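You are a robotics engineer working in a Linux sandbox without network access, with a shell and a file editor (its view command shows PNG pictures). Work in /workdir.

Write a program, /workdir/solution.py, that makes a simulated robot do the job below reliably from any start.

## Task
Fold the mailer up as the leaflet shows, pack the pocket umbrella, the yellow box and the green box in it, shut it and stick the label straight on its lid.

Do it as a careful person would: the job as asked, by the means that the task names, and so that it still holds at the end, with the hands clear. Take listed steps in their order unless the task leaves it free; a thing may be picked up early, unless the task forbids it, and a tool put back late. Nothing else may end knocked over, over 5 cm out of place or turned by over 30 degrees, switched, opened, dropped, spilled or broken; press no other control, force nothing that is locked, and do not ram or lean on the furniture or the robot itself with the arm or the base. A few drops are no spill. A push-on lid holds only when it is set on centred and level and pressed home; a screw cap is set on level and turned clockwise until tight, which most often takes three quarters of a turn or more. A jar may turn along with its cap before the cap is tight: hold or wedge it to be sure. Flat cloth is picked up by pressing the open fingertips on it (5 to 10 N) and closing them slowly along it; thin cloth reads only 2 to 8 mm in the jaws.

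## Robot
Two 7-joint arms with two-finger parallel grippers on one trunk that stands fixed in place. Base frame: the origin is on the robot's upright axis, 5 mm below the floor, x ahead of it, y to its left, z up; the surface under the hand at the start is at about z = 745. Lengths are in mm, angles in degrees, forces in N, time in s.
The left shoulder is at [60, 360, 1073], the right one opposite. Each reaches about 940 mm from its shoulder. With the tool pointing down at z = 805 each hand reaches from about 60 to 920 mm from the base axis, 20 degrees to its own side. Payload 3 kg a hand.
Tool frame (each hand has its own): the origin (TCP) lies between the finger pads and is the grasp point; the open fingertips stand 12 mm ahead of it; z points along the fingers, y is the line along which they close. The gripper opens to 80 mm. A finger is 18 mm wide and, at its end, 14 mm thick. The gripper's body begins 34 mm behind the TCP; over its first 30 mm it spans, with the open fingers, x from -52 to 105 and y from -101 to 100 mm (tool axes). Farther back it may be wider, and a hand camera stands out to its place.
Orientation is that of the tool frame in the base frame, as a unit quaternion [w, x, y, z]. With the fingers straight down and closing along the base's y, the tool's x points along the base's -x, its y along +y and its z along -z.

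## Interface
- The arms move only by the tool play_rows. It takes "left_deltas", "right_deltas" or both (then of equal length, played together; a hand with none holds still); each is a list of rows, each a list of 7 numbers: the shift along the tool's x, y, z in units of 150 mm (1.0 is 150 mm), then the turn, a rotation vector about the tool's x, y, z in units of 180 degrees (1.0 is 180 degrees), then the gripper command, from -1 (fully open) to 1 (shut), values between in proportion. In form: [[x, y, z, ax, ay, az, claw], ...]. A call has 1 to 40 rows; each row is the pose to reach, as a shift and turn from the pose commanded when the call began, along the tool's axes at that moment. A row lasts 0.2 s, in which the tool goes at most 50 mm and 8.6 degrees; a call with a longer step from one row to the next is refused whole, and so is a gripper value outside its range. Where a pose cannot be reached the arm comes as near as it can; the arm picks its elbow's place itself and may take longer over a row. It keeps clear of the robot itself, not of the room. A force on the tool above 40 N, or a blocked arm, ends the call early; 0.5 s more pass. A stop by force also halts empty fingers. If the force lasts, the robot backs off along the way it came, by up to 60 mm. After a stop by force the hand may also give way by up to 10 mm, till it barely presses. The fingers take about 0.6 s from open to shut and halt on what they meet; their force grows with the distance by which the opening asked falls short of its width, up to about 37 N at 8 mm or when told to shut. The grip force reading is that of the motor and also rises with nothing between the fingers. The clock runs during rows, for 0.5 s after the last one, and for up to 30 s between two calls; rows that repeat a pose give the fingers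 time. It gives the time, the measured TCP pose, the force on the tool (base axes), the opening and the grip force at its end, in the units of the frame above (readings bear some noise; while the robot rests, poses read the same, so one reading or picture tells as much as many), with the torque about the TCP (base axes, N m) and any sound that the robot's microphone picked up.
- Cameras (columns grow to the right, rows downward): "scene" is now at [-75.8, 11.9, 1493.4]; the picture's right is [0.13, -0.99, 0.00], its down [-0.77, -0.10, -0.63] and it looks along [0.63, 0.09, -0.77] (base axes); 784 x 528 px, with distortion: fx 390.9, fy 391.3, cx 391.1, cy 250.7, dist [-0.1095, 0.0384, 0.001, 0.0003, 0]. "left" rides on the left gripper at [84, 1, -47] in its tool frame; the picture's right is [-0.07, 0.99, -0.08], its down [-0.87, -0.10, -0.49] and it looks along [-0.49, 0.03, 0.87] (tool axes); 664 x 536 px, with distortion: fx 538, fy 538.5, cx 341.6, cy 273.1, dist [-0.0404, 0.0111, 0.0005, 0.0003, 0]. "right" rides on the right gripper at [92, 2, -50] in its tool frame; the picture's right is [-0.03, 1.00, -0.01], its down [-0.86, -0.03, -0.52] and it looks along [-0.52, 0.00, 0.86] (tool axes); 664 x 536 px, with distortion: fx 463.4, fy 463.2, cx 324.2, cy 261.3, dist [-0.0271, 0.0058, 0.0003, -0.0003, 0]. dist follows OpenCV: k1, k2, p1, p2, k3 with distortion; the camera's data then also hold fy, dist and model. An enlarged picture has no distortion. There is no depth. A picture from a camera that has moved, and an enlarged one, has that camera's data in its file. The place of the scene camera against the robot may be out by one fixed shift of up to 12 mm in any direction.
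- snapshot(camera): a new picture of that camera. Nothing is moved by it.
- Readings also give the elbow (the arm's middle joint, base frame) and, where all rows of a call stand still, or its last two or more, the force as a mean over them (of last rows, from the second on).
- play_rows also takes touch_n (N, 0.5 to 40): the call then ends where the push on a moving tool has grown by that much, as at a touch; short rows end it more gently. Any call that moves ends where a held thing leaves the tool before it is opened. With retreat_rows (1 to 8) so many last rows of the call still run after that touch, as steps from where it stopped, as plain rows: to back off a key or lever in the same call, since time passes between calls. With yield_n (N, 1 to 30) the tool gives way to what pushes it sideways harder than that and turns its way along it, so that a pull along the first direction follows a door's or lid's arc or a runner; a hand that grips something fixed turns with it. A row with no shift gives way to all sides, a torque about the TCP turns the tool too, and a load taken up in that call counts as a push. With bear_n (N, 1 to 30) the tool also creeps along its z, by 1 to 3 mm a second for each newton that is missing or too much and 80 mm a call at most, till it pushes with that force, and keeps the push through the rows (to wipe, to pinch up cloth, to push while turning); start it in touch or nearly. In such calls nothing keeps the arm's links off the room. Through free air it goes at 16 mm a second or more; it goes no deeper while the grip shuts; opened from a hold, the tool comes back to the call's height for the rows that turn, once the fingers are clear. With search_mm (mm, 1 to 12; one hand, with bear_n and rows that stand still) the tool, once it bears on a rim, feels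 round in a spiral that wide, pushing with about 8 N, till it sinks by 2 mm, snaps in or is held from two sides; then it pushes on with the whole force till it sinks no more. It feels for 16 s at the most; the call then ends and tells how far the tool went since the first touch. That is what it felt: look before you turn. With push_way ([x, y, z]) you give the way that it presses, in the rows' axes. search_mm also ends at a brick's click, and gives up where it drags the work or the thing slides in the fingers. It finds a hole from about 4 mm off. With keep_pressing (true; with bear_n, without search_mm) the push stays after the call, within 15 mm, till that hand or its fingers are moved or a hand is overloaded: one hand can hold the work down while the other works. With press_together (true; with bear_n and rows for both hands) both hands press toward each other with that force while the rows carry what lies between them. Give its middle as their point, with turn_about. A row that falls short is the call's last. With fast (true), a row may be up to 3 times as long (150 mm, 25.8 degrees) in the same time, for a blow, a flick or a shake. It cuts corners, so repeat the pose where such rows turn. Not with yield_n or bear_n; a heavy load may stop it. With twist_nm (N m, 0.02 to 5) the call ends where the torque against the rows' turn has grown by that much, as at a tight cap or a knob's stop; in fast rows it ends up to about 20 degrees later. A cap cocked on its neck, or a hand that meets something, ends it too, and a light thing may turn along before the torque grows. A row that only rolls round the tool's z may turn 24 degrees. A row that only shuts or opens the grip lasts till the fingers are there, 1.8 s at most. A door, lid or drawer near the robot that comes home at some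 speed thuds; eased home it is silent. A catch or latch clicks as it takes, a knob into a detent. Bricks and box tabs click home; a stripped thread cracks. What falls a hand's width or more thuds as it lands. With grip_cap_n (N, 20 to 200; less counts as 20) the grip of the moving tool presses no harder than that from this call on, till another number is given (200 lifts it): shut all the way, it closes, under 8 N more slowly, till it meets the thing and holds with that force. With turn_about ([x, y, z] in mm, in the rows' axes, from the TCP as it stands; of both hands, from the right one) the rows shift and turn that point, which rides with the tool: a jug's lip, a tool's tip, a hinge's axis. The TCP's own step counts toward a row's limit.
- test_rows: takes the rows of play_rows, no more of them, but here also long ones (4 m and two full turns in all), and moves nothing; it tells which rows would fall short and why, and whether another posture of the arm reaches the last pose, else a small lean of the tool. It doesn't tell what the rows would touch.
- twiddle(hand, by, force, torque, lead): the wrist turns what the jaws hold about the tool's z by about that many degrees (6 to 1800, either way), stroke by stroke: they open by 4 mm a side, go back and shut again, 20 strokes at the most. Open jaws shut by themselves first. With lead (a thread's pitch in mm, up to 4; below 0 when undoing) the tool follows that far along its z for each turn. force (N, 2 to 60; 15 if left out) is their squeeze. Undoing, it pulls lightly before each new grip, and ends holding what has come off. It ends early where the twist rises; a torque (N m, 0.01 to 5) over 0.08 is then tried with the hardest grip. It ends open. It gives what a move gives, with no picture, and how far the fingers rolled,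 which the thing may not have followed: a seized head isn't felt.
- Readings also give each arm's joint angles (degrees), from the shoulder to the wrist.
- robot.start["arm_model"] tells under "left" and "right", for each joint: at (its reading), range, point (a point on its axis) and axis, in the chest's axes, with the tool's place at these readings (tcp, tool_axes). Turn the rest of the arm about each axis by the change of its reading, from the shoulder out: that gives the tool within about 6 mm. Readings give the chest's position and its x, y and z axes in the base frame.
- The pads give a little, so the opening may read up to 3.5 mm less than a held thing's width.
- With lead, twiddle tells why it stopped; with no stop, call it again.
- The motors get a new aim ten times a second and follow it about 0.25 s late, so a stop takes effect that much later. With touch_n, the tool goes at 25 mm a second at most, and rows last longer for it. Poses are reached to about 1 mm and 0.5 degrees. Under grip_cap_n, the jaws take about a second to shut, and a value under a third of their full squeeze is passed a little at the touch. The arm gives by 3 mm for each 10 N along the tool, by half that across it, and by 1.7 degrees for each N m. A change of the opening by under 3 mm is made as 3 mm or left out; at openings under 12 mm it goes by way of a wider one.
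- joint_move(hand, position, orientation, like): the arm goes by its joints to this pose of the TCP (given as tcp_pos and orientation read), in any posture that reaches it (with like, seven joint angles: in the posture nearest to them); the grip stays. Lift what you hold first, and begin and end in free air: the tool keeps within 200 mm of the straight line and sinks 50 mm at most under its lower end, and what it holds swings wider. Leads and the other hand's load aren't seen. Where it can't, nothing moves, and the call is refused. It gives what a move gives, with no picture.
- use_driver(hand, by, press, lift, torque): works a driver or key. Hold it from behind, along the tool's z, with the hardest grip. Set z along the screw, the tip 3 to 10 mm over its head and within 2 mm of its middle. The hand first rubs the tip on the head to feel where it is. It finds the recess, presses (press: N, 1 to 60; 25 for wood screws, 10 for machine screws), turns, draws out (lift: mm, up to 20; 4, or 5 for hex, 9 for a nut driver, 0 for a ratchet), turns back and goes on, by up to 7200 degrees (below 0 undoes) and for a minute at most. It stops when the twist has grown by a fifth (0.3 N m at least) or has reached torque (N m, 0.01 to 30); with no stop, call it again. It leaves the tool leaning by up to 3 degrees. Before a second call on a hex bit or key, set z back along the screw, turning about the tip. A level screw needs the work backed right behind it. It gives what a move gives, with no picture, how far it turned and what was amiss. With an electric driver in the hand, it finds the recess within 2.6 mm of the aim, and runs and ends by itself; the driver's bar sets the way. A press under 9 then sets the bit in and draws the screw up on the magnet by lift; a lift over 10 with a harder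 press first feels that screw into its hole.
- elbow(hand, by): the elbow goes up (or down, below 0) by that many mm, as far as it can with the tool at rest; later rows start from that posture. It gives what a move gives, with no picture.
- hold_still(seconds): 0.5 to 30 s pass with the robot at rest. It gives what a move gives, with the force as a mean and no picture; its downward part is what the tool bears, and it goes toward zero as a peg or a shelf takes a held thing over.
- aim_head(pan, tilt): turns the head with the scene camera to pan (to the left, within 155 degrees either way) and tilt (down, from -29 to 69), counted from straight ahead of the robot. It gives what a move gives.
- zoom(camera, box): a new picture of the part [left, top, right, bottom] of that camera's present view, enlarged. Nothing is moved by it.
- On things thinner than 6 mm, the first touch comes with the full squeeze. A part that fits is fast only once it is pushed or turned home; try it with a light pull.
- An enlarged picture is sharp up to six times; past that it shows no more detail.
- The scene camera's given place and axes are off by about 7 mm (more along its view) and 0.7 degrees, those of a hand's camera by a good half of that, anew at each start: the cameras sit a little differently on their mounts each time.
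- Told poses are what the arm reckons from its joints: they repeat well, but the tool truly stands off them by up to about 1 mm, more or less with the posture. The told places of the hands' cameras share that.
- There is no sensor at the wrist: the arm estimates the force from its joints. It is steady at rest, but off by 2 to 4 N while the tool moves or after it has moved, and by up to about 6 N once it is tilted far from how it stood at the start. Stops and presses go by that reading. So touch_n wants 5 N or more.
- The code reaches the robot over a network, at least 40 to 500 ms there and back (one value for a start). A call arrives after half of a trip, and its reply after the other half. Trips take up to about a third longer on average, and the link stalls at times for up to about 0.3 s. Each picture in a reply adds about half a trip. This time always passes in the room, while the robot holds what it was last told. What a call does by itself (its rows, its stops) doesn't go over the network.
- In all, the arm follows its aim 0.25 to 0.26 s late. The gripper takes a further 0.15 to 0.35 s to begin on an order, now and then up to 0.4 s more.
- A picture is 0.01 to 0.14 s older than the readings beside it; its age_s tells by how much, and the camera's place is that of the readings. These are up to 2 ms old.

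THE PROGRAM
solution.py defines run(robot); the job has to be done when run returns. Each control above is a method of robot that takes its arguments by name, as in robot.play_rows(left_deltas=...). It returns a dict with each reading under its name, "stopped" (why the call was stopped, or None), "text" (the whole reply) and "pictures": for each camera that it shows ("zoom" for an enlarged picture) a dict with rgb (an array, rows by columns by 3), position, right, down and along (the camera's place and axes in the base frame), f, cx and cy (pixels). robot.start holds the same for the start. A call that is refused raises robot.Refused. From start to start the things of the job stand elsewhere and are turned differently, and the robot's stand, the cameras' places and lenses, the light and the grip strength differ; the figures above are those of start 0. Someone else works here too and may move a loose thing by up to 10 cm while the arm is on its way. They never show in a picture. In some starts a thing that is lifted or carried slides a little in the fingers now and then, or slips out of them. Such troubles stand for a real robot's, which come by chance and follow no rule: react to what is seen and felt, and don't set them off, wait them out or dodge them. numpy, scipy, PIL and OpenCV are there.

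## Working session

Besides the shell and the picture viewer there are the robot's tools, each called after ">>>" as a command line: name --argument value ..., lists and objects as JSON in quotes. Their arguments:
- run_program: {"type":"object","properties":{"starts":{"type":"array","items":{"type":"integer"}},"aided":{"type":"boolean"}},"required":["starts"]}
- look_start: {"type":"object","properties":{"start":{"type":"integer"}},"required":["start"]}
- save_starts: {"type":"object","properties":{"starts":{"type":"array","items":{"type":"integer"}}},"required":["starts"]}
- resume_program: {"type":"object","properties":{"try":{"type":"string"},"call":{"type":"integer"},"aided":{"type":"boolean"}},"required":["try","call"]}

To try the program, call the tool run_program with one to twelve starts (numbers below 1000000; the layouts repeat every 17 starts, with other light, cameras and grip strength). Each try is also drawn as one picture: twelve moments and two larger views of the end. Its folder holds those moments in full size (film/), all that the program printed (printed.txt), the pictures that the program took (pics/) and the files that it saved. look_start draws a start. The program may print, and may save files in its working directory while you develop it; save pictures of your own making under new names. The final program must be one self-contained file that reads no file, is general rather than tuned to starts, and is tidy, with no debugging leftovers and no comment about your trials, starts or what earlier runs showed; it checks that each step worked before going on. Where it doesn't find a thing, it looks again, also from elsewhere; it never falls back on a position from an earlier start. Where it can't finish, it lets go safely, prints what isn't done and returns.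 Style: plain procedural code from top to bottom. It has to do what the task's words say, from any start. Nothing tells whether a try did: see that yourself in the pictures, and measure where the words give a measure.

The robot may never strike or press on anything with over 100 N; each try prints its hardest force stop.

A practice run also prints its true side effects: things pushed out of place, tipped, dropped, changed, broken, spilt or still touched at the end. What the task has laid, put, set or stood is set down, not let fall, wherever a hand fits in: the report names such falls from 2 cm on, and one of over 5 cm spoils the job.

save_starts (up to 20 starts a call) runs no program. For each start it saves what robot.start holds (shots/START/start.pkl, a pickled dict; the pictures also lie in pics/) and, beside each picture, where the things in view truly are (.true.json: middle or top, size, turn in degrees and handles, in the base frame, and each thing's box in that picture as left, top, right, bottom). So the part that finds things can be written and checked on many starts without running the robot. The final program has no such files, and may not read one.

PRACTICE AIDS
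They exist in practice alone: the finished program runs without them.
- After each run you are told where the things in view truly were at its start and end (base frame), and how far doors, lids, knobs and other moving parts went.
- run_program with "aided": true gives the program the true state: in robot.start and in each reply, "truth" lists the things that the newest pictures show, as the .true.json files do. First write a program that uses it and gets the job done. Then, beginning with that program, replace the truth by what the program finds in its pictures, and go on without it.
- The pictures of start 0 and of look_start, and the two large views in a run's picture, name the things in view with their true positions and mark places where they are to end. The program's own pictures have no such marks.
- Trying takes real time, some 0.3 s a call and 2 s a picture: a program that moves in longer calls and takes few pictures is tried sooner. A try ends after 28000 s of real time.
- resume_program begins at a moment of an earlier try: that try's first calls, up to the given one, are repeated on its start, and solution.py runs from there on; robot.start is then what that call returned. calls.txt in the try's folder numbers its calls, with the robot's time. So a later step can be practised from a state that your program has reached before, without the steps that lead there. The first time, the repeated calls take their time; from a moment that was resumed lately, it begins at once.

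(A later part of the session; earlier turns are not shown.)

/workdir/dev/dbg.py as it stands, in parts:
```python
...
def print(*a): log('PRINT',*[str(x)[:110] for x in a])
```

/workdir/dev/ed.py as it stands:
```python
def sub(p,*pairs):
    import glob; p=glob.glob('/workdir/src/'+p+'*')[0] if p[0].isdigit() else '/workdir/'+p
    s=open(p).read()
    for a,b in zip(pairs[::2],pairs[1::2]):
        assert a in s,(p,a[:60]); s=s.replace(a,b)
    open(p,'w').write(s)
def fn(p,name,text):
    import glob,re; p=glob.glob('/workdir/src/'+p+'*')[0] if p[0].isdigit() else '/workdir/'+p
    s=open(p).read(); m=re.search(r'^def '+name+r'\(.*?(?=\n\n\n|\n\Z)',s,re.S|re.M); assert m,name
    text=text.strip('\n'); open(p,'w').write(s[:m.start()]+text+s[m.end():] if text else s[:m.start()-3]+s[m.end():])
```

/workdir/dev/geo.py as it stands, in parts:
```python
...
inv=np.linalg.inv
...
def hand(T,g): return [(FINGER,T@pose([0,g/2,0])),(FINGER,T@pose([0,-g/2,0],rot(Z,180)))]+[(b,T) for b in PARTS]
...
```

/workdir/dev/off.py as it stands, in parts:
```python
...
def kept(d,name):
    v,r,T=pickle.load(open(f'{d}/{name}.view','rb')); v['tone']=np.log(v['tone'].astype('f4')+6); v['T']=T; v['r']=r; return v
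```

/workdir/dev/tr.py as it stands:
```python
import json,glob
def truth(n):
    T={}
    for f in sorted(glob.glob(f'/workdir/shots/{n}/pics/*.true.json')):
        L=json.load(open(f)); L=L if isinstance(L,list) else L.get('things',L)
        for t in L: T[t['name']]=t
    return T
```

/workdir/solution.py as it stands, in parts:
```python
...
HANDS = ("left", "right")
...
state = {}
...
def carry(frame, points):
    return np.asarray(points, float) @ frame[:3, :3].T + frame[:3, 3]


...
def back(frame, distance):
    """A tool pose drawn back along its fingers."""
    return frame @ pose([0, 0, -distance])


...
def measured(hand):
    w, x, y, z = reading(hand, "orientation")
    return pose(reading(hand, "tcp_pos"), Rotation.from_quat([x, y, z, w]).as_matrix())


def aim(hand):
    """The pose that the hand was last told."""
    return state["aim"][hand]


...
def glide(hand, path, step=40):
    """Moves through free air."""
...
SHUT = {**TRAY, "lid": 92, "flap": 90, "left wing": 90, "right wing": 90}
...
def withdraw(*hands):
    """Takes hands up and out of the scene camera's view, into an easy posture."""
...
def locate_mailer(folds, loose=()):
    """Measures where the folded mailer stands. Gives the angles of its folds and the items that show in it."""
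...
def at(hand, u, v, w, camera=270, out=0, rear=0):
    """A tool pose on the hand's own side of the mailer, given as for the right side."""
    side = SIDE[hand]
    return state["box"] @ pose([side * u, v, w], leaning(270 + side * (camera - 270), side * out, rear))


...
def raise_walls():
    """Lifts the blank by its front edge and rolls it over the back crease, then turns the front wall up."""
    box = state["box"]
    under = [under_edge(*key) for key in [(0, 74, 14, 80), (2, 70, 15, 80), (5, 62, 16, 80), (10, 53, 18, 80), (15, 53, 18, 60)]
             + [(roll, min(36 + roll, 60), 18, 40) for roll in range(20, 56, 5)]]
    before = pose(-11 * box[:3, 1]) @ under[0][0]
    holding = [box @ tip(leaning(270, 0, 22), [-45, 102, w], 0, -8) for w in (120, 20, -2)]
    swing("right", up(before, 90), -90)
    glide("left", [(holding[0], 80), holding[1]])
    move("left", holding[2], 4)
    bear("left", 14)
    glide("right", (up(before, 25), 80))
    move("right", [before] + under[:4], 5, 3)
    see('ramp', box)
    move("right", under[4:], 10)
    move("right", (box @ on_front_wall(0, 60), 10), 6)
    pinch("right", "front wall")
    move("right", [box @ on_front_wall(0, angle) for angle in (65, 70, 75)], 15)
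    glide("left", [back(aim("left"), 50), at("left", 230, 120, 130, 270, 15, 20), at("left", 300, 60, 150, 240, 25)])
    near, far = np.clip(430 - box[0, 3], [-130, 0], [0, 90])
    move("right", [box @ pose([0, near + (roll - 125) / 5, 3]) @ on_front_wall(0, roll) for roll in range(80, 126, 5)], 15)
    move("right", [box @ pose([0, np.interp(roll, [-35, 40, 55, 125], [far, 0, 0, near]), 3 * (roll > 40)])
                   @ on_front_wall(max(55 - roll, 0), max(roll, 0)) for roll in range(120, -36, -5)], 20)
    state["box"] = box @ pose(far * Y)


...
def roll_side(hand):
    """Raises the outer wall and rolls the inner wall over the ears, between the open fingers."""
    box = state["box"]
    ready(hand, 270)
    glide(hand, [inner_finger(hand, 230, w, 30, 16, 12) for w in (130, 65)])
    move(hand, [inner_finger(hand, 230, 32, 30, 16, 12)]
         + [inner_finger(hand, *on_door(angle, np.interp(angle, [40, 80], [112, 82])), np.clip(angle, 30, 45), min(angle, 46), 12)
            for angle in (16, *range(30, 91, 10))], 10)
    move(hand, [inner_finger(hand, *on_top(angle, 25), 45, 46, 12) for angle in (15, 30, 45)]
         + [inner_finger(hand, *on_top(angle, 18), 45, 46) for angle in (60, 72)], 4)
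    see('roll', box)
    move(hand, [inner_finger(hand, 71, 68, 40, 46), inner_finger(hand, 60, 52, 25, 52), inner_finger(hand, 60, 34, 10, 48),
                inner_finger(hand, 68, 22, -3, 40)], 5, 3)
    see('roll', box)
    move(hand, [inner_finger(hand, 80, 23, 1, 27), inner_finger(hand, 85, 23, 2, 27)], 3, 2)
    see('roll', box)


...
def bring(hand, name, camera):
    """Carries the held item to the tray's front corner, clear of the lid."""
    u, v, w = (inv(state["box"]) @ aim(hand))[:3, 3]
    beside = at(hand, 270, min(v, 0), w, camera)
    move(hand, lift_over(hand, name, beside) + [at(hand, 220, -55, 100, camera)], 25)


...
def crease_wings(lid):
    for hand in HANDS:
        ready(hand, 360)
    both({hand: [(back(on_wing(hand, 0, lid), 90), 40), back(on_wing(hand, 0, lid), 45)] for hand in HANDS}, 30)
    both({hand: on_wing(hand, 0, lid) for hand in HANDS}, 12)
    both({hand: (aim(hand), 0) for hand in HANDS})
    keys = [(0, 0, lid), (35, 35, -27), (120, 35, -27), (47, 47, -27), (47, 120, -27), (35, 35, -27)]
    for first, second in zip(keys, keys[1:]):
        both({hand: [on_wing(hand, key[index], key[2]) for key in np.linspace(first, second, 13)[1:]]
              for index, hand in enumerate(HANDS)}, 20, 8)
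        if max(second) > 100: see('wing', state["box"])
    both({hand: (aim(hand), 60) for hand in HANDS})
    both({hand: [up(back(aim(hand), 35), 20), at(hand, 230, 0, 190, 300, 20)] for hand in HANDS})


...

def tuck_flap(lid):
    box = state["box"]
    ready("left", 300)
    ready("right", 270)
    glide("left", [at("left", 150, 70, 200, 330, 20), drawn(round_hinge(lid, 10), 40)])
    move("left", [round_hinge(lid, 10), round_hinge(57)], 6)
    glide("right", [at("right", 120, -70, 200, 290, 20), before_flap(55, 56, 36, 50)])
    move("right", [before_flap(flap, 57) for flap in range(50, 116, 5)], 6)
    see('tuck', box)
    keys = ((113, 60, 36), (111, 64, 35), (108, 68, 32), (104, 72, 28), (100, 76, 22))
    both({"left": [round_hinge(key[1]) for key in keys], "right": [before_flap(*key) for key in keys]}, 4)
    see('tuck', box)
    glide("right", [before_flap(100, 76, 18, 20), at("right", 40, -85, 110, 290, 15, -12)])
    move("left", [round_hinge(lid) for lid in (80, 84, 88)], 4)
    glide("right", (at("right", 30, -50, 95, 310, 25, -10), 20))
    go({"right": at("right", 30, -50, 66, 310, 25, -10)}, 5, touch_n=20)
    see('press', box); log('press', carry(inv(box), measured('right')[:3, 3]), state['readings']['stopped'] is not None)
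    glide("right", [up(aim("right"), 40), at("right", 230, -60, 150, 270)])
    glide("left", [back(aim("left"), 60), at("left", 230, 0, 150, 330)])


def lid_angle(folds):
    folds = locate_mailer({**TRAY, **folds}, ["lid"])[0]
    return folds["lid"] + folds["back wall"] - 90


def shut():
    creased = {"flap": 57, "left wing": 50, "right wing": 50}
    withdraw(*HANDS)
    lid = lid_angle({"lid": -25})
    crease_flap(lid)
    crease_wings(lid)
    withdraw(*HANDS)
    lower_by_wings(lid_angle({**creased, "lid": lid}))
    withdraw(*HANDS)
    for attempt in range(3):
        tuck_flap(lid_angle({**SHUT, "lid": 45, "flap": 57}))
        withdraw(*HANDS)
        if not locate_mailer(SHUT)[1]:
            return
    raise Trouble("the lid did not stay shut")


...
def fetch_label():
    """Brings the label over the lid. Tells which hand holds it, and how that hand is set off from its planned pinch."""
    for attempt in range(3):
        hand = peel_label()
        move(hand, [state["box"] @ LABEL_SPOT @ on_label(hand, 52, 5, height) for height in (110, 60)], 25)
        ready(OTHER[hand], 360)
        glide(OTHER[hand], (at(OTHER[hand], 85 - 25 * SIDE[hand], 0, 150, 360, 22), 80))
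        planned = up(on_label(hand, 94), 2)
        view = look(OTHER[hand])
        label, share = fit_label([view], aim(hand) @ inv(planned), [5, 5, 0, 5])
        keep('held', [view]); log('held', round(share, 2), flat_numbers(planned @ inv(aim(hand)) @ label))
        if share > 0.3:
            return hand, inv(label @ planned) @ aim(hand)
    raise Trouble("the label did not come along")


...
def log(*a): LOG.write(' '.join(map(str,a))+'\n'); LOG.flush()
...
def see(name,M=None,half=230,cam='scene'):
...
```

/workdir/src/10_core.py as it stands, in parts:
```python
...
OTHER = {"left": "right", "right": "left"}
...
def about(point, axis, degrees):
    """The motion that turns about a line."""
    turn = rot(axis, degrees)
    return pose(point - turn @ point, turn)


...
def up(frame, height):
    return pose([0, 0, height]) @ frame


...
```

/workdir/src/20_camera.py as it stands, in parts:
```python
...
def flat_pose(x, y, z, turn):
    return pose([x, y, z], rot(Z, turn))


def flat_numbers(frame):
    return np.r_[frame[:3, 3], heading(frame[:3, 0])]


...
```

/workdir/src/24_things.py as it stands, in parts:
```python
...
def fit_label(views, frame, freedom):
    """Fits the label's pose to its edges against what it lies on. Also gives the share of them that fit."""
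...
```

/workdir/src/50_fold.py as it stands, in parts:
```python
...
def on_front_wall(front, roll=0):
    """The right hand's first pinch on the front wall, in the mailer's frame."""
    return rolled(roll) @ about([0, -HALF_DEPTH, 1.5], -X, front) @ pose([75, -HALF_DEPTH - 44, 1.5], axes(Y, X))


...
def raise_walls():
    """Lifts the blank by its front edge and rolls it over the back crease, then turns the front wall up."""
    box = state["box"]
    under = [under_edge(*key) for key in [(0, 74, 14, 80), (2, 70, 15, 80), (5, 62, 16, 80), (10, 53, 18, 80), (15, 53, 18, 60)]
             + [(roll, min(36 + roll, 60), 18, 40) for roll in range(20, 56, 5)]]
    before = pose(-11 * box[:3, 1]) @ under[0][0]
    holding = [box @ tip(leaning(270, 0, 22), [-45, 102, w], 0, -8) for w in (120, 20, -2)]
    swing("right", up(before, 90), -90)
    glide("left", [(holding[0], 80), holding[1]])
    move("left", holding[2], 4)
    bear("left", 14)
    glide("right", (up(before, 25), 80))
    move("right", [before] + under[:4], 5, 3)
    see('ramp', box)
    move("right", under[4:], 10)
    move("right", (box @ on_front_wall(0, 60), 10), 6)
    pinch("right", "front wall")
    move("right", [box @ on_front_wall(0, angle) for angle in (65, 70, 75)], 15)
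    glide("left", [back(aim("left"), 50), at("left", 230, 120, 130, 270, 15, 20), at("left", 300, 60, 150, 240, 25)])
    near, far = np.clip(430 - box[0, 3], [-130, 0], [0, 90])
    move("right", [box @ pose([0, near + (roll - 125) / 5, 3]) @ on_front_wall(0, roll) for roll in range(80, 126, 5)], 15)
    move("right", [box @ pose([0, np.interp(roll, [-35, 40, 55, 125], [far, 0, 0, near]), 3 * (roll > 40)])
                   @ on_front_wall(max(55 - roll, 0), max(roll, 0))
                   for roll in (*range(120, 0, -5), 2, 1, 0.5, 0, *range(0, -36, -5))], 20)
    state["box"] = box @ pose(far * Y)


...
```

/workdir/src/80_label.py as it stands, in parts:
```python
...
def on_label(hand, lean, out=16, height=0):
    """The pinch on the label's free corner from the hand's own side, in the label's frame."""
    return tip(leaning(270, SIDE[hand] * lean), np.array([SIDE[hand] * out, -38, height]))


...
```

>>> run_program --starts '[132,124,120,121,122,126,128,131]' --aided true

```text
start 132: the program ran to its end; ended at 856 s after 402 calls; force stops 0; side effects: none; picture: runs/125_start132/film.png
truly, at the start (base frame, mm): mailer middle [637.0, -44.0, 739.0], turned 141.0 degrees; pocket umbrella middle [770.0, 370.0, 750.0], turned 63.0 degrees; mailer inside top [634.0, -47.0, 741.0], turned 141.0 degrees; yellow box middle [581.0, -418.0, 748.0], turned 56.0 degrees; green box middle [634.0, 238.0, 750.0], turned -59.0 degrees; label middle [756.0, -347.0, 813.0], turned -80.0 degrees; mailer left lid wing middle [612.0, -256.0, 739.0], turned to 0.0 degrees (shut 90.0, open 0.0); mailer right front ear middle [594.0, 105.0, 739.0], turned to -0.0 degrees (shut 90.0, open 0.0); mailer front wall middle [693.0, 26.0, 739.0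], turned to 0.0 degrees (shut 90.0, open 0.0); label feeder middle [793.0, -340.0, 775.0], turned -80.0 degrees; mailer tuck flap middle [471.0, -250.0, 739.0], turned to -0.0 degrees (shut 90.0, open 0.0); mailer lid middle [524.0, -184.0, 739.0], turned to -0.0 degrees (shut 90.0, open 0.0); mailer left back ear middle [680.0, -193.0, 739.0], turned to 0.0 degrees (shut 90.0, open 0.0); mailer right outer wall middle [533.0, 39.0, 739.0], turned to 0.0 degrees (shut 90.0, open 0.0); mailer right wall top middle [508.0, 59.0, 739.0], turned to 0.0 degrees (shut 90.0, open 0.0); mailer right inner wall middle [484.0, 79.0, 739.0], turned to 0.0 degrees (shut 90.0, open 0.0)
truly, at the end (base frame, mm): label middle [568.0, -31.0, 796.0], turned -92.0 degrees
truly, parts that move: mailer left lid wing turns from 90 (shut) to 0 (open) degrees: 0 at the start, 0 to 119.7 on the way, 88.9 at the end; mailer right front ear turns from 90 (shut) to 0 (open) degrees: -0 at the start, -0 to 157.2 on the way, 89.5 at the end; mailer front wall turns from 90 (shut) to 0 (open) degrees: 0 at the start, 0 to 89.7 on the way, 89.4 at the end; mailer tuck flap turns from 90 (shut) to 0 (open) degrees: -0 at the start, -0.5 to 113.7 on the way, 88 at the end; mailer lid turns from 90 (shut) to 0 (open) degrees: -0 at the start, -27.1 to 91.5 on the way, 91.5 at the end; mailer left back ear turns from 90 (shut) to 0 (open) degrees: 0 at the start, 0 to 158.8 on the way, 89.5 at the end; mailer right outer wall turns from 90 (shut) to 0 (open) degrees: 0 at the start, -1.2 to 90.5 on the way, 89.5 at the end; mailer right wall top turns from 90 (shut) to 0 (open) degrees: 0 at the start, -0.8 to 99.2 on the way, 89.2 at the end

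start 124: the program ran to its end; ended at 876 s after 435 calls; force stops 0; side effects: none; picture: runs/125_start124/film.png
truly, at the start (base frame, mm): mailer middle [593.0, 94.0, 734.0], turned 141.0 degrees; pocket umbrella middle [637.0, 312.0, 746.0], turned -77.0 degrees; mailer inside top [590.0, 91.0, 736.0], turned 141.0 degrees; yellow box middle [490.0, 294.0, 744.0], turned -143.0 degrees; green box middle [586.0, -468.0, 746.0], turned -23.0 degrees; label middle [758.0, -387.0, 808.0], turned -117.0 degrees; mailer right front ear middle [550.0, 243.0, 734.0], turned to -0.0 degrees (shut 90.0, open 0.0); mailer front wall middle [649.0, 164.0, 734.0], turned to 0.0 degrees (shut 90.0, open 0.0); mailer right outer wall middle [490.0, 177.0, 734.0], turned to 0.0 degrees (shut 90.0, open 0.0); mailer right wall top middle [464.0, 197.0, 734.0], turned to 0.0 degrees (shut 90.0, open 0.0); mailer left lid wing middle [567.0, -118.0, 734.0], turned to 0.0 degrees (shut 90.0, open 0.0); mailer right inner wall middle [440.0, 217.0, 734.0], turned to 0.0 degrees (shut 90.0, open 0.0); mailer left back ear middle [636.0, -55.0, 734.0], turned to 0.0 degrees (shut 90.0, open 0.0); mailer right back ear middle [438.0, 104.0, 734.0], turned to 0.0 degrees (shut 90.0, open 0.0); mailer lid middle [480.0, -46.0, 734.0], turned to -0.0 degrees (shut 90.0, open 0.0); mailer tuck flap middle [426.0, -112.0, 734.0], turned to -0.0 degrees (shut 90.0, open 0.0)
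truly, at the end (base frame, mm): label middle [510.0, -23.0, 792.0], turned -94.0 degrees
truly, parts that move: mailer right front ear turns from 90 (shut) to 0 (open) degrees: -0 at the start, -0 to 155.9 on the way, 89.5 at the end; mailer front wall turns from 90 (shut) to 0 (open) degrees: 0 at the start, 0 to 89.8 on the way, 89.4 at the end; mailer right outer wall turns from 90 (shut) to 0 (open) degrees: 0 at the start, -0.6 to 90.5 on the way, 89.5 at the end; mailer right wall top turns from 90 (shut) to 0 (open) degrees: 0 at the start, 0 to 99.3 on the way, 89.1 at the end; mailer left lid wing turns from 90 (shut) to 0 (open) degrees: 0 at the start, -0.2 to 120.4 on the way, 88.9 at the end; mailer right inner wall turns from 90 (shut) to 0 (open) degrees: 0 at the start, 0 to 108.4 on the way, 90.2 at the end; mailer left back ear turns from 90 (shut) to 0 (open) degrees: 0 at the start, 0 to 157.4 on the way, 89.5 at the end; mailer right back ear turns from 90 (shut) to 0 (open) degrees: 0 at the start, 0 to 158.5 on the way, 89.5 at the end

start 120: the program ran to its end; ended at 886 s after 421 calls; force stops 0; side effects: none; picture: runs/125_start120/film.png
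truly, at the start (base frame, mm): mailer middle [443.0, -82.0, 743.0], turned -105.0 degrees; pocket umbrella middle [644.0, 209.0, 754.0], turned -65.0 degrees; mailer inside top [447.0, -83.0, 744.0], turned -105.0 degrees; yellow box middle [668.0, 362.0, 752.0], turned -12.0 degrees; green box middle [361.0, -380.0, 753.0], turned -114.0 degrees; label middle [652.0, -321.0, 816.0], turned -101.0 degrees; label feeder middle [689.0, -328.0, 779.0], turned -101.0 degrees; mailer left inner wall middle [495.0, 108.0, 743.0], turned to 0.0 degrees (shut 90.0, open 0.0); mailer right lid wing middle [588.0, -239.0, 743.0], turned to 0.0 degrees (shut 90.0, open 0.0); mailer left wall top middle [487.0, 77.0, 743.0], turned to 0.0 degrees (shut 90.0, open 0.0); mailer right back ear middle [496.0, -228.0, 743.0], turned to 0.0 degrees (shut 90.0, open 0.0); mailer left outer wall middle [478.0, 46.0, 743.0], turned to 0.0 degrees (shut 90.0, open 0.0); mailer left back ear middle [563.0, 17.0, 743.0], turned to 0.0 degrees (shut 90.0, open 0.0); mailer tuck flap middle [699.0, -152.0, 743.0], turned to -0.0 degrees (shut 90.0, open 0.0); mailer lid middle [616.0, -129.0, 743.0], turned to -0.0 degrees (shut 90.0, open 0.0); mailer left front ear middle [391.0, 65.0, 743.0], turned to -0.0 degrees (shut 90.0, open 0.0)
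truly, at the end (base frame, mm): label middle [527.0, -21.0, 800.0], turned -91.0 degrees; label feeder middle [689.0, -328.0, 779.0], turned -101.0 degrees
truly, parts that move: mailer left inner wall turns from 90 (shut) to 0 (open) degrees: 0 at the start, 0 to 110.9 on the way, 89.8 at the end; mailer right lid wing turns from 90 (shut) to 0 (open) degrees: 0 at the start, 0 to 120.4 on the way, 88.9 at the end; mailer left wall top turns from 90 (shut) to 0 (open) degrees: 0 at the start, 0 to 99.4 on the way, 89.5 at the end; mailer right back ear turns from 90 (shut) to 0 (open) degrees: 0 at the start, 0 to 157.6 on the way, 89.5 at the end; mailer left outer wall turns from 90 (shut) to 0 (open) degrees: 0 at the start, -0.1 to 90.5 on the way, 89.5 at the end; mailer left back ear turns from 90 (shut) to 0 (open) degrees: 0 at the start, 0 to 156.6 on the way, 89.5 at the end; mailer tuck flap turns from 90 (shut) to 0 (open) degrees: -0 at the start, -1.1 to 113.8 on the way, 88 at the end; mailer lid turns from 90 (shut) to 0 (open) degrees: -0 at the start, -27 to 91.5 on the way, 91.5 at the end

start 121: the program ran to its end; ended at 843 s after 417 calls; force stops 0; side effects: none; picture: runs/125_start121/film.png
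truly, at the start (base frame, mm): mailer middle [541.0, -32.0, 748.0], turned 103.0 degrees; pocket umbrella middle [609.0, 430.0, 760.0], turned -65.0 degrees; mailer inside top [537.0, -33.0, 750.0], turned 103.0 degrees; yellow box middle [541.0, 294.0, 758.0], turned 149.0 degrees; green box middle [438.0, -290.0, 758.0], turned -79.0 degrees; label middle [534.0, -370.0, 822.0], turned -53.0 degrees; mailer right inner wall middle [497.0, 159.0, 748.0], turned to 0.0 degrees (shut 90.0, open 0.0); mailer right wall top middle [504.0, 128.0, 748.0], turned to 0.0 degrees (shut 90.0, open 0.0); mailer right outer wall middle [511.0, 97.0, 748.0], turned to 0.0 degrees (shut 90.0, open 0.0); mailer left wall top middle [579.0, -193.0, 748.0], turned to 0.0 degrees (shut 90.0, open 0.0); mailer left outer wall middle [571.0, -161.0, 748.0], turned to 0.0 degrees (shut 90.0, open 0.0); mailer left back ear middle [483.0, -176.0, 748.0], turned to 0.0 degrees (shut 90.0, open 0.0); mailer right front ear middle [599.0, 112.0, 748.0], turned to -0.0 degrees (shut 90.0, open 0.0); mailer left inner wall middle [586.0, -224.0, 748.0], turned to 0.0 degrees (shut 90.0, open 0.0); label feeder middle [564.0, -347.0, 784.0], turned -53.0 degrees; mailer right back ear middle [426.0, 72.0, 748.0], turned to 0.0 degrees (shut 90.0, open 0.0)
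truly, at the end (base frame, mm): label middle [527.0, -20.0, 806.0], turned -92.0 degrees; label feeder middle [564.0, -347.0, 784.0], turned -53.0 degrees
truly, parts that move: mailer right inner wall turns from 90 (shut) to 0 (open) degrees: 0 at the start, 0 to 109.7 on the way, 89.7 at the end; mailer right wall top turns from 90 (shut) to 0 (open) degrees: 0 at the start, 0 to 99.3 on the way, 89.6 at the end; mailer right outer wall turns from 90 (shut) to 0 (open) degrees: 0 at the start, 0 to 90.5 on the way, 89.5 at the end; mailer left wall top turns from 90 (shut) to 0 (open) degrees: 0 at the start, 0 to 99.4 on the way, 89.8 at the end; mailer left outer wall turns from 90 (shut) to 0 (open) degrees: 0 at the start, 0 to 90.5 on the way, 89.5 at the end; mailer left back ear turns from 90 (shut) to 0 (open) degrees: 0 at the start, 0 to 157.5 on the way, 89.5 at the end; mailer right front ear turns from 90 (shut) to 0 (open) degrees: -0 at the start, -0 to 156.3 on the way, 89.5 at the end; mailer left inner wall turns from 90 (shut) to 0 (open) degrees: 0 at the start, 0 to 107.1 on the way, 89.5 at the end

start 122: the program ran to its end; ended at 793 s after 415 calls; force stops 0; side effects: none; picture: runs/125_start122/film.png
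truly, at the start (base frame, mm): mailer middle [485.0, 46.0, 743.0], turned -107.0 degrees; pocket umbrella middle [605.0, 329.0, 754.0], turned -161.0 degrees; mailer inside top [489.0, 45.0, 744.0], turned -107.0 degrees; yellow box middle [603.0, 430.0, 753.0], turned -132.0 degrees; green box middle [474.0, -385.0, 754.0], turned 108.0 degrees; label middle [623.0, -274.0, 816.0], turned -108.0 degrees; mailer left front ear middle [436.0, 193.0, 743.0], turned to -0.0 degrees (shut 90.0, open 0.0); label feeder middle [660.0, -286.0, 779.0], turned -108.0 degrees; mailer left wall top middle [533.0, 204.0, 743.0], turned to 0.0 degrees (shut 90.0, open 0.0); mailer left inner wall middle [542.0, 234.0, 743.0], turned to 0.0 degrees (shut 90.0, open 0.0); mailer left outer wall middle [523.0, 173.0, 743.0], turned to 0.0 degrees (shut 90.0, open 0.0); mailer left back ear middle [607.0, 142.0, 743.0], turned to 0.0 degrees (shut 90.0, open 0.0); mailer front wall middle [399.0, 72.0, 743.0], turned to 0.0 degrees (shut 90.0, open 0.0); mailer right lid wing middle [626.0, -115.0, 743.0], turned to 0.0 degrees (shut 90.0, open 0.0); mailer right back ear middle [534.0, -102.0, 743.0], turned to 0.0 degrees (shut 90.0, open 0.0); mailer back wall middle [572.0, 20.0, 743.0], turned to -0.0 degrees (shut 90.0, open 0.0)
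truly, at the end (base frame, mm): label middle [514.0, 31.0, 800.0], turned -92.0 degrees; mailer left wall top middle [514.0, 155.0, 801.0], turned to 89.6 degrees (shut 90.0, open 0.0); label feeder middle [660.0, -286.0, 779.0], turned -108.0 degrees; mailer left outer wall middle [514.0, 158.0, 772.0], turned to 89.5 degrees (shut 90.0, open 0.0); mailer left inner wall middle [514.0, 151.0, 772.0], turned to 89.6 degrees (shut 90.0, open 0.0)
truly, parts that move: mailer left front ear turns from 90 (shut) to 0 (open) degrees: -0 at the start, -0 to 156.1 on the way, 89.5 at the end; mailer left wall top turns from 90 (shut) to 0 (open) degrees: 0 at the start, 0 to 99.2 on the way, 89.6 at the end; mailer left inner wall turns from 90 (shut) to 0 (open) degrees: 0 at the start, 0 to 106.7 on the way, 89.6 at the end; mailer left outer wall turns from 90 (shut) to 0 (open) degrees: 0 at the start, 0 to 90.5 on the way, 89.5 at the end; mailer left back ear turns from 90 (shut) to 0 (open) degrees: 0 at the start, 0 to 156.4 on the way, 89.5 at the end; mailer front wall turns from 90 (shut) to 0 (open) degrees: 0 at the start, 0 to 89.6 on the way, 89.4 at the end; mailer right lid wing turns from 90 (shut) to 0 (open) degrees: 0 at the start, 0 to 120.1 on the way, 88.9 at the end; mailer right back ear turns from 90 (shut) to 0 (open) degrees: 0 at the start, 0 to 156.4 on the way, 89.5 at the end

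start 126: the program ran to its end; ended at 1001 s after 433 calls; force stops 0; side effects: none; picture: runs/125_start126/film.png
truly, at the start (base frame, mm): mailer middle [499.0, 30.0, 747.0], turned 42.0 degrees; pocket umbrella middle [570.0, 427.0, 759.0], turned -38.0 degrees; mailer inside top [496.0, 33.0, 749.0], turned 42.0 degrees; yellow box middle [635.0, 287.0, 757.0], turned -5.0 degrees; green box middle [442.0, -216.0, 758.0], turned 119.0 degrees; label middle [605.0, -327.0, 821.0], turned -119.0 degrees; label feeder middle [638.0, -346.0, 783.0], turned -119.0 degrees; mailer right back ear middle [534.0, 181.0, 747.0], turned to 0.0 degrees (shut 90.0, open 0.0); mailer right lid wing middle [462.0, 240.0, 747.0], turned to 0.0 degrees (shut 90.0, open 0.0); mailer right inner wall middle [645.0, 161.0, 747.0], turned to 0.0 degrees (shut 90.0, open 0.0); mailer right wall top middle [622.0, 140.0, 747.0], turned to 0.0 degrees (shut 90.0, open 0.0); mailer right outer wall middle [598.0, 118.0, 747.0], turned to 0.0 degrees (shut 90.0, open 0.0); mailer left front ear middle [464.0, -121.0, 747.0], turned to -0.0 degrees (shut 90.0, open 0.0); mailer lid middle [379.0, 163.0, 747.0], turned to -0.0 degrees (shut 90.0, open 0.0); mailer right front ear middle [653.0, 49.0, 747.0], turned to -0.0 degrees (shut 90.0, open 0.0); mailer front wall middle [559.0, -37.0, 747.0], turned to 0.0 degrees (shut 90.0, open 0.0)
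truly, at the end (base frame, mm): mailer middle [526.0, 3.0, 747.0], turned -91.0 degrees; label middle [527.0, -21.0, 805.0], turned -92.0 degrees; label feeder middle [638.0, -346.0, 783.0], turned -119.0 degrees
truly, parts that move: mailer right back ear turns from 90 (shut) to 0 (open) degrees: 0 at the start, 0 to 157.9 on the way, 89.5 at the end; mailer right lid wing turns from 90 (shut) to 0 (open) degrees: 0 at the start, 0 to 120.1 on the way, 88.9 at the end; mailer right inner wall turns from 90 (shut) to 0 (open) degrees: 0 at the start, 0 to 106.6 on the way, 89.6 at the end; mailer right wall top turns from 90 (shut) to 0 (open) degrees: 0 at the start, 0 to 99.2 on the way, 89.7 at the end; mailer right outer wall turns from 90 (shut) to 0 (open) degrees: 0 at the start, -0.1 to 90.5 on the way, 89.5 at the end; mailer left front ear turns from 90 (shut) to 0 (open) degrees: -0 at the start, -0 to 157.3 on the way, 89.5 at the end; mailer lid turns from 90 (shut) to 0 (open) degrees: -0 at the start, -51.6 to 91.5 on the way, 91.5 at the end; mailer right front ear turns from 90 (shut) to 0 (open) degrees: -0 at the start, -0 to 157.2 on the way, 89.5 at the end

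start 128: the program ran to its end; ended at 821 s after 428 calls; force stops 0; side effects: none; picture: runs/125_start128/film.png
truly, at the start (base frame, mm): mailer middle [426.0, 68.0, 740.0], turned -72.0 degrees; pocket umbrella middle [650.0, 374.0, 751.0], turned -84.0 degrees; mailer inside top [430.0, 69.0, 742.0], turned -72.0 degrees; yellow box middle [426.0, 417.0, 750.0], turned -126.0 degrees; green box middle [464.0, -199.0, 751.0], turned 44.0 degrees; label middle [628.0, -191.0, 814.0], turned -86.0 degrees; mailer left lid wing middle [564.0, 231.0, 740.0], turned to 0.0 degrees (shut 90.0, open 0.0); mailer left back ear middle [473.0, 216.0, 740.0], turned to 0.0 degrees (shut 90.0, open 0.0); mailer left inner wall middle [367.0, 256.0, 740.0], turned to 0.0 degrees (shut 90.0, open 0.0); label feeder middle [666.0, -188.0, 776.0], turned -86.0 degrees; mailer right inner wall middle [485.0, -119.0, 740.0], turned to 0.0 degrees (shut 90.0, open 0.0); mailer left wall top middle [376.0, 225.0, 740.0], turned to 0.0 degrees (shut 90.0, open 0.0); mailer right wall top middle [476.0, -89.0, 740.0], turned to 0.0 degrees (shut 90.0, open 0.0); mailer left outer wall middle [386.0, 194.0, 740.0], turned to 0.0 degrees (shut 90.0, open 0.0); mailer right outer wall middle [466.0, -58.0, 740.0], turned to 0.0 degrees (shut 90.0, open 0.0); mailer right back ear middle [550.0, -26.0, 740.0], turned to 0.0 degrees (shut 90.0, open 0.0)
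truly, at the end (base frame, mm): label middle [512.0, 117.0, 797.0], turned -91.0 degrees; mailer left wall top middle [513.0, 242.0, 798.0], turned to 90.5 degrees (shut 90.0, open 0.0); mailer left outer wall middle [513.0, 245.0, 769.0], turned to 89.5 degrees (shut 90.0, open 0.0); mailer left inner wall middle [513.0, 238.0, 770.0], turned to 88.8 degrees (shut 90.0, open 0.0); tin lid middle [340.0, -803.0, 892.0], turned 178.0 degrees; grease tin middle [340.0, -803.0, 870.0], turned 178.0 degrees; mailer lid middle [514.0, 141.0, 796.0], turned to 91.5 degrees (shut 90.0, open 0.0); mailer front wall middle [451.0, 141.0, 769.0], turned to 89.3 degrees (shut 90.0, open 0.0); mailer tuck flap middle [454.0, 141.0, 768.0], turned to 88.0 degrees (shut 90.0, open 0.0)
truly, parts that move: mailer left lid wing turns from 90 (shut) to 0 (open) degrees: 0 at the start, -0.4 to 120.3 on the way, 88.9 at the end; mailer left back ear turns from 90 (shut) to 0 (open) degrees: 0 at the start, 0 to 159.5 on the way, 89.5 at the end; mailer left inner wall turns from 90 (shut) to 0 (open) degrees: 0 at the start, 0 to 107.9 on the way, 88.8 at the end; mailer right inner wall turns from 90 (shut) to 0 (open) degrees: 0 at the start, 0 to 106.3 on the way, 89.8 at the end; mailer left wall top turns from 90 (shut) to 0 (open) degrees: 0 at the start, 0 to 99.5 on the way, 90.5 at the end; mailer right wall top turns from 90 (shut) to 0 (open) degrees: 0 at the start, 0 to 99.3 on the way, 89.5 at the end; mailer left outer wall turns from 90 (shut) to 0 (open) degrees: 0 at the start, 0 to 90.5 on the way, 89.5 at the end; mailer right outer wall turns from 90 (shut) to 0 (open) degrees: 0 at the start, -0.2 to 90.5 on the way, 89.5 at the end

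start 131: the program ran to its end; ended at 331 s after 151 calls; force stops 1, the hardest at 40 N; side effects: um box front is still touched; picture: runs/125_start131/film.png
truly, at the start (base frame, mm): mailer middle [644.0, -81.0, 750.0], turned 69.0 degrees; pocket umbrella middle [554.0, 376.0, 762.0], turned -14.0 degrees; mailer inside top [640.0, -80.0, 752.0], turned 69.0 degrees; yellow box middle [574.0, 222.0, 760.0], turned 81.0 degrees; green box middle [447.0, -356.0, 760.0], turned -126.0 degrees; label middle [537.0, -423.0, 824.0], turned -80.0 degrees; mailer right lid wing middle [514.0, 89.0, 750.0], turned to 0.0 degrees (shut 90.0, open 0.0); mailer right back ear middle [605.0, 69.0, 750.0], turned to 0.0 degrees (shut 90.0, open 0.0); label feeder middle [574.0, -416.0, 786.0], turned -80.0 degrees; mailer lid middle [476.0, -18.0, 750.0], turned to -0.0 degrees (shut 90.0, open 0.0); mailer tuck flap middle [396.0, 12.0, 750.0], turned to -0.0 degrees (shut 90.0, open 0.0); mailer left inner wall middle [575.0, -265.0, 750.0], turned to 0.0 degrees (shut 90.0, open 0.0); mailer left wall top middle [586.0, -235.0, 750.0], turned to 0.0 degrees (shut 90.0, open 0.0); mailer back wall middle [559.0, -49.0, 750.0], turned to -0.0 degrees (shut 90.0, open 0.0); mailer right wall top middle [702.0, 73.0, 750.0], turned to 0.0 degrees (shut 90.0, open 0.0); mailer right outer wall middle [690.0, 43.0, 750.0], turned to 0.0 degrees (shut 90.0, open 0.0)
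truly, at the end (base frame, mm): mailer middle [495.0, 71.0, 751.0], turned -89.0 degrees; pocket umbrella middle [566.0, 467.0, 762.0], turned -14.0 degrees; mailer inside top [499.0, 71.0, 752.0], turned -89.0 degrees; yellow box middle [702.0, 365.0, 760.0], turned 81.0 degrees; green box middle [781.0, -419.0, 760.0], turned -126.0 degrees; label middle [537.0, -423.0, 824.0], turned -80.0 degrees; mailer right front ear middle [420.0, -58.0, 773.0], turned to 0.2 degrees (shut 90.0, open 0.0); mailer front wall middle [417.0, 69.0, 774.0], turned to 53.9 degrees (shut 90.0, open 0.0); mailer right outer wall middle [498.0, -62.0, 751.0], turned to 0.8 degrees (shut 90.0, open 0.0); mailer right back ear middle [576.0, -55.0, 772.0], turned to 0.3 degrees (shut 90.0, open 0.0); mailer back wall middle [575.0, 72.0, 773.0], turned to 51.0 degrees (shut 90.0, open 0.0); mailer left inner wall middle [492.0, 267.0, 751.0], turned to 0.0 degrees (shut 90.0, open 0.0); mailer left front ear middle [415.0, 197.0, 773.0], turned to 0.0 degrees (shut 90.0, open 0.0); mailer left wall top middle [492.0, 236.0, 751.0], turned to 0.0 degrees (shut 90.0, open 0.0); mailer left lid wing middle [629.0, 187.0, 843.0], turned to 0.1 degrees (shut 90.0, open 0.0); mailer left back ear middle [572.0, 199.0, 772.0], turned to 0.3 degrees (shut 90.0, open 0.0)
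truly, parts that move: mailer right lid wing turns from 90 (shut) to 0 (open) degrees: 0 at the start, 0 to 0.4 on the way, 0.4 at the end; mailer right back ear turns from 90 (shut) to 0 (open) degrees: 0 at the start, 0 to 0.3 on the way, 0.3 at the end; mailer lid turns from 90 (shut) to 0 (open) degrees: -0 at the start, -0 to 2.3 on the way, 0.5 at the end; mailer tuck flap turns from 90 (shut) to 0 (open) degrees: -0 at the start, -0 to -0 on the way, 0 at the end; mailer left inner wall turns from 90 (shut) to 0 (open) degrees: 0 at the start, 0 to 0 on the way, 0 at the end; mailer left wall top turns from 90 (shut) to 0 (open) degrees: 0 at the start, 0 to 0 on the way, 0 at the end; mailer back wall turns from 90 (shut) to 0 (open) degrees: -0 at the start, -0 to 70.3 on the way, 51 at the end; mailer right wall top turns from 90 (shut) to 0 (open) degrees: 0 at the start, 0 to 0.1 on the way, -0 at the end
```

```bash
cd /workdir && T=22 W=200 dev/lg | grep -v "^insp\|^held\|blank \|cal \|label on box .* 75\. "
```

```text
/workdir/runs/125_start120
[38 survey] again pocket umbrella
[81 turn_blank] [95 raise_walls] [120 fold_all_ears] insp 0.68 [0.8 3.  0.4] [-0.4  2.3  0.4] [48, 34]
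[163 fold_right_side] insp 0.57 [ 4.2  4.2 -0.9] [-0.7  1.5  0.1] [89, 33]
[197 fold_left_side]  #246 bring l e[177.   44.7] F[1 1 0] g0.0[  4  28  -1 124   0  27 -74] stopped in row 7 (left hand): the held thing left  
PRINT Trying again: the left arm stopped: stopped in row 7 (left hand): the held thing left the tool; the commanded 
  items pocket [-3.9 24.9 16. ] y3 t0 yellow [ 49.1 -30.3  14. ] y-1 t0 green  [-46.1 -26.6  15. ] y-1 t0
[294 pack] press [ 30.3 -50.8  75. ] True
#360 locate [526.   4. -90.] 0.55 err [ 0.1  1.4  0.8 -0.4]
[387 lay_label] #389 label on box [24.  2. 59. -1.] 2 [798.0, 802.0] 1.0 err [-0.1  1.2  1.8 -2. ]
#419 label on box [25.  2. 59. -1.] 2 [798.0, 802.0] 1.0 err [-1.   1.6  1.8 -1.9]
[421 press_label] 
/workdir/runs/125_start121
[98 turn_blank] [111 raise_walls] [136 fold_all_ears] insp 0.56 [-0.6  2.8  0.5] [ 0.8  1.3 -0.5] [47, 34]
[181 fold_right_side] insp 0.47 [ 2.6  2.7 -1.3] [-0.4  1.4 -0.3] [88, 32]
[217 fold_left_side]   items pocket [-2.8 23.9 16. ] y0 t0 yellow [ 52.1 -29.2  14. ] y1 t0 green  [-42.1 -25.5  14. ] y-1 t0
[294 pack] press [ 30.6 -48.4  73.2] False
[383 lay_label] #385 label on box [26.   1.5 59.  -1. ] 2 [804.0, 808.0] 1.0 err [ 0.3 -0.   1.4 -1.6]
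#415 label on box [25.   1.4 59.  -1. ] 2 [804.0, 808.0] 1.0 err [ 0.6 -0.6  1.4 -1.6]
[417 press_label] 
/workdir/runs/125_start122
[85 turn_blank] [98 raise_walls] [123 fold_all_ears] insp 0.66 [0.4 3.5 0.8] [ 0.1  1.6 -0.2] [47, 34]
[167 fold_right_side] insp 0.49 [ 3.4  2.1 -0.7] [0.4 1.3 0.3] [88, 32]
[202 fold_left_side] again pocket umbrella
  items pocket [-1.9 24.9 16. ] y3 t0 yellow [ 55.  -27.1  15. ] y0 t0 green  [-42.  -28.5  16. ] y0 t0
[292 pack] press [ 30.5 -50.6  73.4] False
#354 locate [515.  54. -89.] 0.54 err [ 0.6 -0.1  0.8  0.6]
[381 lay_label] #383 label on box [24. -1. 59. -2.] 2 [798.0, 802.0] 1.0 err [ 0.2  0.3  1.8 -1.2]
#413 label on box [24. -1. 59. -2.] 2 [798.0, 802.0] 1.0 err [ 0.4  0.5  1.8 -1.1]
[415 press_label] 
/workdir/runs/125_start124
[110 turn_blank] [125 raise_walls] [150 fold_all_ears] insp 0.65 [0.4 0.  0.1] [ 0.4  0.  -0.9] [47, 32]
[195 fold_right_side] insp 0.58 [ 4.4  1.6 -1.5] [ 0.8 -0.3 -0.5] [88, 32]
[231 fold_left_side]   items pocket [-5.  28.8 16. ] y5 t0 yellow [ 51.  -28.2  14. ] y0 t0 green  [-41.2 -24.5  16. ] y1 t0
[310 pack] press [ 30.7 -48.9  75.1] True
[401 lay_label] #403 label on box [26.1 -1.6 59.  -1. ] 2 [790.0, 794.0] 1.0 err [ 0.3  1.6  1.5 -1.8]
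#433 label on box [26.1 -0.6 59.  -1. ] 2 [790.0, 794.0] 1.0 err [ 0.3  0.8  1.5 -1.7]
[435 press_label] 
/workdir/runs/125_start126
[99 turn_blank] [114 raise_walls] [139 fold_all_ears] insp 0.65 [0.7 4.2 0.6] [-0.   2.5 -0.4] [48, 34]
[183 fold_right_side] insp 0.49 [ 3.5  4.1 -1.7] [ 1.6  2.5 -0.7] [89, 33]
[218 fold_left_side] again green box
  items pocket [-0.9 26.  16. ] y0 t0 yellow [ 46.2 -32.4  14. ] y0 t0 green  [-46.  -28.6  15. ] y-1 t0
[308 pack] press [ 30.7 -50.5  75. ] True
[399 lay_label] #401 label on box [25.   0.4 59.  -1. ] 3 [803.0, 808.0] 0.95 err [ 0.8  1.3  1.2 -1.5]
#431 label on box [24.   1.4 59.  -1. ] 2 [803.0, 807.0] 1.0 err [ 1.   0.6  1.2 -1.7]
[433 press_label] 
/workdir/runs/125_start128
[98 turn_blank] [111 raise_walls] [136 fold_all_ears] insp 0.65 [-1.1  1.3  0.8] [ 1.3 -1.2 -0.2] [52, 34]
[179 fold_right_side] insp 0.52 [ 4.7  1.6 -0.6] [ 0.7 -0.9  0.4] [89, 32]
[214 fold_left_side] again yellow box
  items pocket [-1.8 24.  15. ] y-1 t0 yellow [ 51.  -28.2  14. ] y0 t0 green  [-45.1 -25.6  15. ] y1 t0
[302 pack] press [ 30.  -49.9  73.5] False
#366 locate [512. 140. -90.] 0.5 err [ 0.6 -1.  -0.   0.4]
[394 lay_label] #396 label on box [24. -2. 59. -1.] 3 [795.0, 801.0] 0.84 err [1.4 0.3 1.  0.4]
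#426 label on box [24. -1. 58. -1.] 2 [795.0, 799.0] 1.0 err [ 1.1 -0.2  2.  -0.2]
[428 press_label] 
/workdir/runs/125_start131
[136 turn_blank]  #149 raise_walls r e[26.2 35.9] F[1 1 6] g2.4[  28   24   18  136 -104   32   51] stopped in row 27 (right hand): force at 40 N (the 
EXC Trouble('the right arm stopped: stopped in row 27 (right hand): the force on the tool passed its limit at 40 N (the readings are from after the stop); the commanded pose is now the measured one') 
#151 pic 01exc b=51.0 f=53.9 ('at', [0, 1, 0], 0)
/workdir/runs/125_start132
[82 turn_blank] [97 raise_walls] [122 fold_all_ears] insp 0.61 [-0.3  2.4  1.1] [0.4 1.3 0.1] [47, 34]
[166 fold_right_side] insp 0.57 [ 5.5  3.1 -1. ] [ 1.4  1.  -0. ] [88, 32]
[202 fold_left_side]   items pocket [ 1.2 24.1 15. ] y2 t0 yellow [-48.1 -25.7  13. ] y0 t0 green  [ 45.  -26.4  15. ] y1 t0
[279 pack] press [ 30.4 -50.   75. ] True
[368 lay_label] #370 label on box [28.  0. 58. -2.] 2 [794.0, 799.0] 1.0 err [-1.   0.5  2.5 -0.8]
#400 label on box [28.  0. 58. -2.] 2 [794.0, 799.0] 1.0 err [-0.9  0.8  2.5 -0.8]
[402 press_label] 
```

```bash
cd /workdir && python3 - <<'E'
exec(open('/workdir/dev/ed.py').read())
sub('50','''                   @ on_front_wall(max(55 - roll, 0), max(roll, 0)) for roll in range(120, -36, -5)], 20)
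''','''                   @ on_front_wall(max(55 - roll, 0), max(roll, 0))
                   for roll in (*range(120, 0, -5), 2, 1, 0.5, 0, *range(0, -36, -5))], 20)
''')
E
cp -r src dev/bak/src125
cd dev; cat > t53.py <<'E'
exec(open('off.py').read())
for f in sorted(glob.glob('/workdir/runs/12[135]_*/*held0.view')):
    v=kept(*f[:-5].rsplit('/',1)); T=v['T']; hand=OTHER[v['camera']]; t=T['label']; L=flat_pose(*t['centre'],t['yaw']); s=''
    for d in (0,2,4):
        planned=about([0,-38,0],X,d)@up(on_label(hand,94),2)
        l,share=fit_label([v],v['state']['aim'][hand]@inv(planned),[5,5,0,5])
        s+=f" {flat_numbers(inv(L)@l)} {share:.2f}"
    print(f[14:26],hand[0],t['tilt'],s)
E
python3 t53.py
```

```text
121_start11/ r 43  [-2.  -0.4  1.9  3.7] 0.65 [-0.8 -0.1  1.3  2.2] 0.71 [0.5 0.2 0.8 0.6] 0.73
121_start16/ r 42  [-0.7 -0.3  1.8  3.3] 0.67 [0.7 0.2 1.3 1.5] 0.73 [2.2 0.7 0.7 0.5] 0.72
123_start102 r 42  [-0.7 -0.5  1.4  3.2] 0.66 [ 0.6 -0.1  0.9  1.7] 0.77 [2.  0.3 0.3 0.7] 0.75
123_start106 r 42  [ 0.3 -1.2  0.9  2.7] 0.73 [ 1.7 -0.7  0.4  1.9] 0.73 [ 3.2  0.5 -0.2  0.5] 0.56
123_start108 r 42  [-1.7 -0.8  1.4  2.6] 0.71 [-0.4 -0.3  0.8  1.2] 0.78 [0.9 0.1 0.3 0.3] 0.75
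123_start110 r 42  [ 0.2 -0.3  1.1  2.5] 0.73 [1.6 0.  0.5 1.3] 0.79 [ 3.   0.6 -0.1  0.4] 0.73
123_start112 l 42  [ 1.8 -1.   2.6 -4.7] 0.54 [ 0.5 -0.5  2.2 -3.6] 0.59 [-0.8  0.   1.6 -1.9] 0.55
123_start113 r 42  [-0.4 -0.6  1.7  2.2] 0.74 [ 1.1 -0.2  1.   0.9] 0.74 [ 2.6  0.5  0.3 -0.3] 0.56
125_start120 r 43  [-1.2 -0.4  1.9  2.7] 0.68 [0.1 0.  1.3 1. ] 0.74 [1.5 0.5 0.7 0.1] 0.73
125_start121 r 42  [-0.1 -1.7  1.7  3.1] 0.70 [ 1.3 -1.3  1.2  1.6] 0.77 [ 2.7 -0.8  0.7  0.6] 0.75
125_start122 r 42  [-0.7 -1.2  1.9  2.9] 0.73 [ 0.7 -0.9  1.3  1.7] 0.80 [ 2.2 -0.4  0.7  0.9] 0.77
125_start124 r 42  [-2.  -0.1  3.   1.6] 0.59 [-0.8 -0.1  2.4  0.8] 0.54 [ 0.5 -0.   1.7 -0. ] 0.54
125_start126 r 42  [0.  0.2 2.3 3.2] 0.70 [1.4 0.5 1.7 1.8] 0.79 [2.9 0.9 1.2 0.9] 0.78
125_start128 r 42  [ 1.4 -1.7  1.9  2.5] 0.74 [ 2.8 -1.3  1.3  1.5] 0.75 [ 4.2 -0.4  0.7  0.3] 0.53
125_start132 r 42  [-3.2 -0.5  2.2  4.1] 0.62 [-1.9 -0.1  1.7  2.8] 0.73 [-0.6  0.3  1.1  1.3] 0.80
```

```bash
cd /workdir && python3 - <<'E'
exec(open('/workdir/dev/ed.py').read())
sub('80','planned = up(on_label(hand, 94), 2)','planned = about(-38 * Y, X, 2) @ up(on_label(hand, 94), 2)')
sub('70','''    see('press', box); log('press', carry(inv(box), measured('right')[:3, 3]), state['readings']['stopped'] is not None)
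''','''    home = (inv(state["box"]) @ measured("right"))[2, 3] < 80
''','''    glide("left", [back(aim("left"), 60), at("left", 230, 0, 150, 330)])
''','''    glide("left", [back(aim("left"), 60), at("left", 230, 0, 150, 330)])
    return home
''','''def tuck_flap(lid):
    box = state["box"]
''','''def tuck_flap(lid):
    """Guides the flap behind the front wall and presses the lid down. Tells whether it went all the way."""
''',"see('tuck', box)","see('tuck')",'''        tuck_flap(lid_angle({**SHUT, "lid": 45, "flap": 57}))
        withdraw(*HANDS)
        if not locate_mailer(SHUT)[1]:
''','''        home = tuck_flap(lid_angle({**SHUT, "lid": 45, "flap": 57}))
        withdraw(*HANDS)
        showing = locate_mailer(SHUT)[1]
        if home and not showing:
''','''        if max(second) > 100: see('wing', state["box"])
''','')
sub('50','''    """Raises the outer wall and rolls the inner wall over the ears, between the open fingers."""
    box = state["box"]
''','''    """Raises the outer wall and rolls the inner wall over the ears, between the open fingers."""
''',"see('roll', box)","see('roll')")
E
dev/final; python3 - <<'E'
import ast,re
src=open('/workdir/solution.py').read(); t=ast.parse(src)
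# unused locals / functions / globals
for f in ast.walk(t):
    if isinstance(f,ast.FunctionDef):
        st={n.id for n in ast.walk(f) if isinstance(n,ast.Name) and isinstance(n.ctx,ast.Store)}|{a.arg for a in f.args.args}
        ld={n.id for n in ast.walk(f) if isinstance(n,ast.Name) and isinstance(n.ctx,ast.Load)}
        if st-ld-{'_','attempt'}: print(f.name,st-ld-{'_'})
ld={n.id for n in ast.walk(t) if isinstance(n,ast.Name) and isinstance(n.ctx,ast.Load)}
print([f.name for f in t.body if isinstance(f,ast.FunctionDef) and f.name not in ld],[n.id for a in t.body if isinstance(a,ast.Assign) for x in a.targets for n in ast.walk(x) if isinstance(n,ast.Name) and n.id not in ld])
print(len(src.splitlines()),max(map(len,src.splitlines())),sum(len(l)>130 for l in src.splitlines()))
E
```

```text
bring {'u'}
['run'] []
1645 140 7
```

```bash
cd /workdir && python3 - <<'E'
exec(open('/workdir/dev/ed.py').read())
sub('60','u, v, w = (inv(state["box"]) @ aim(hand))[:3, 3]','v, w = (inv(state["box"]) @ aim(hand))[1:3, 3]')
E
dev/final; grep -n "see(\|log(\|keep(\|debug\|TRUTH" solution.py
```

```text
260:            "tone": np.log(picture["rgb"].astype(np.float32) + 6)}
577:            blobs.append((abs(np.log(ratio)), hull))
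```

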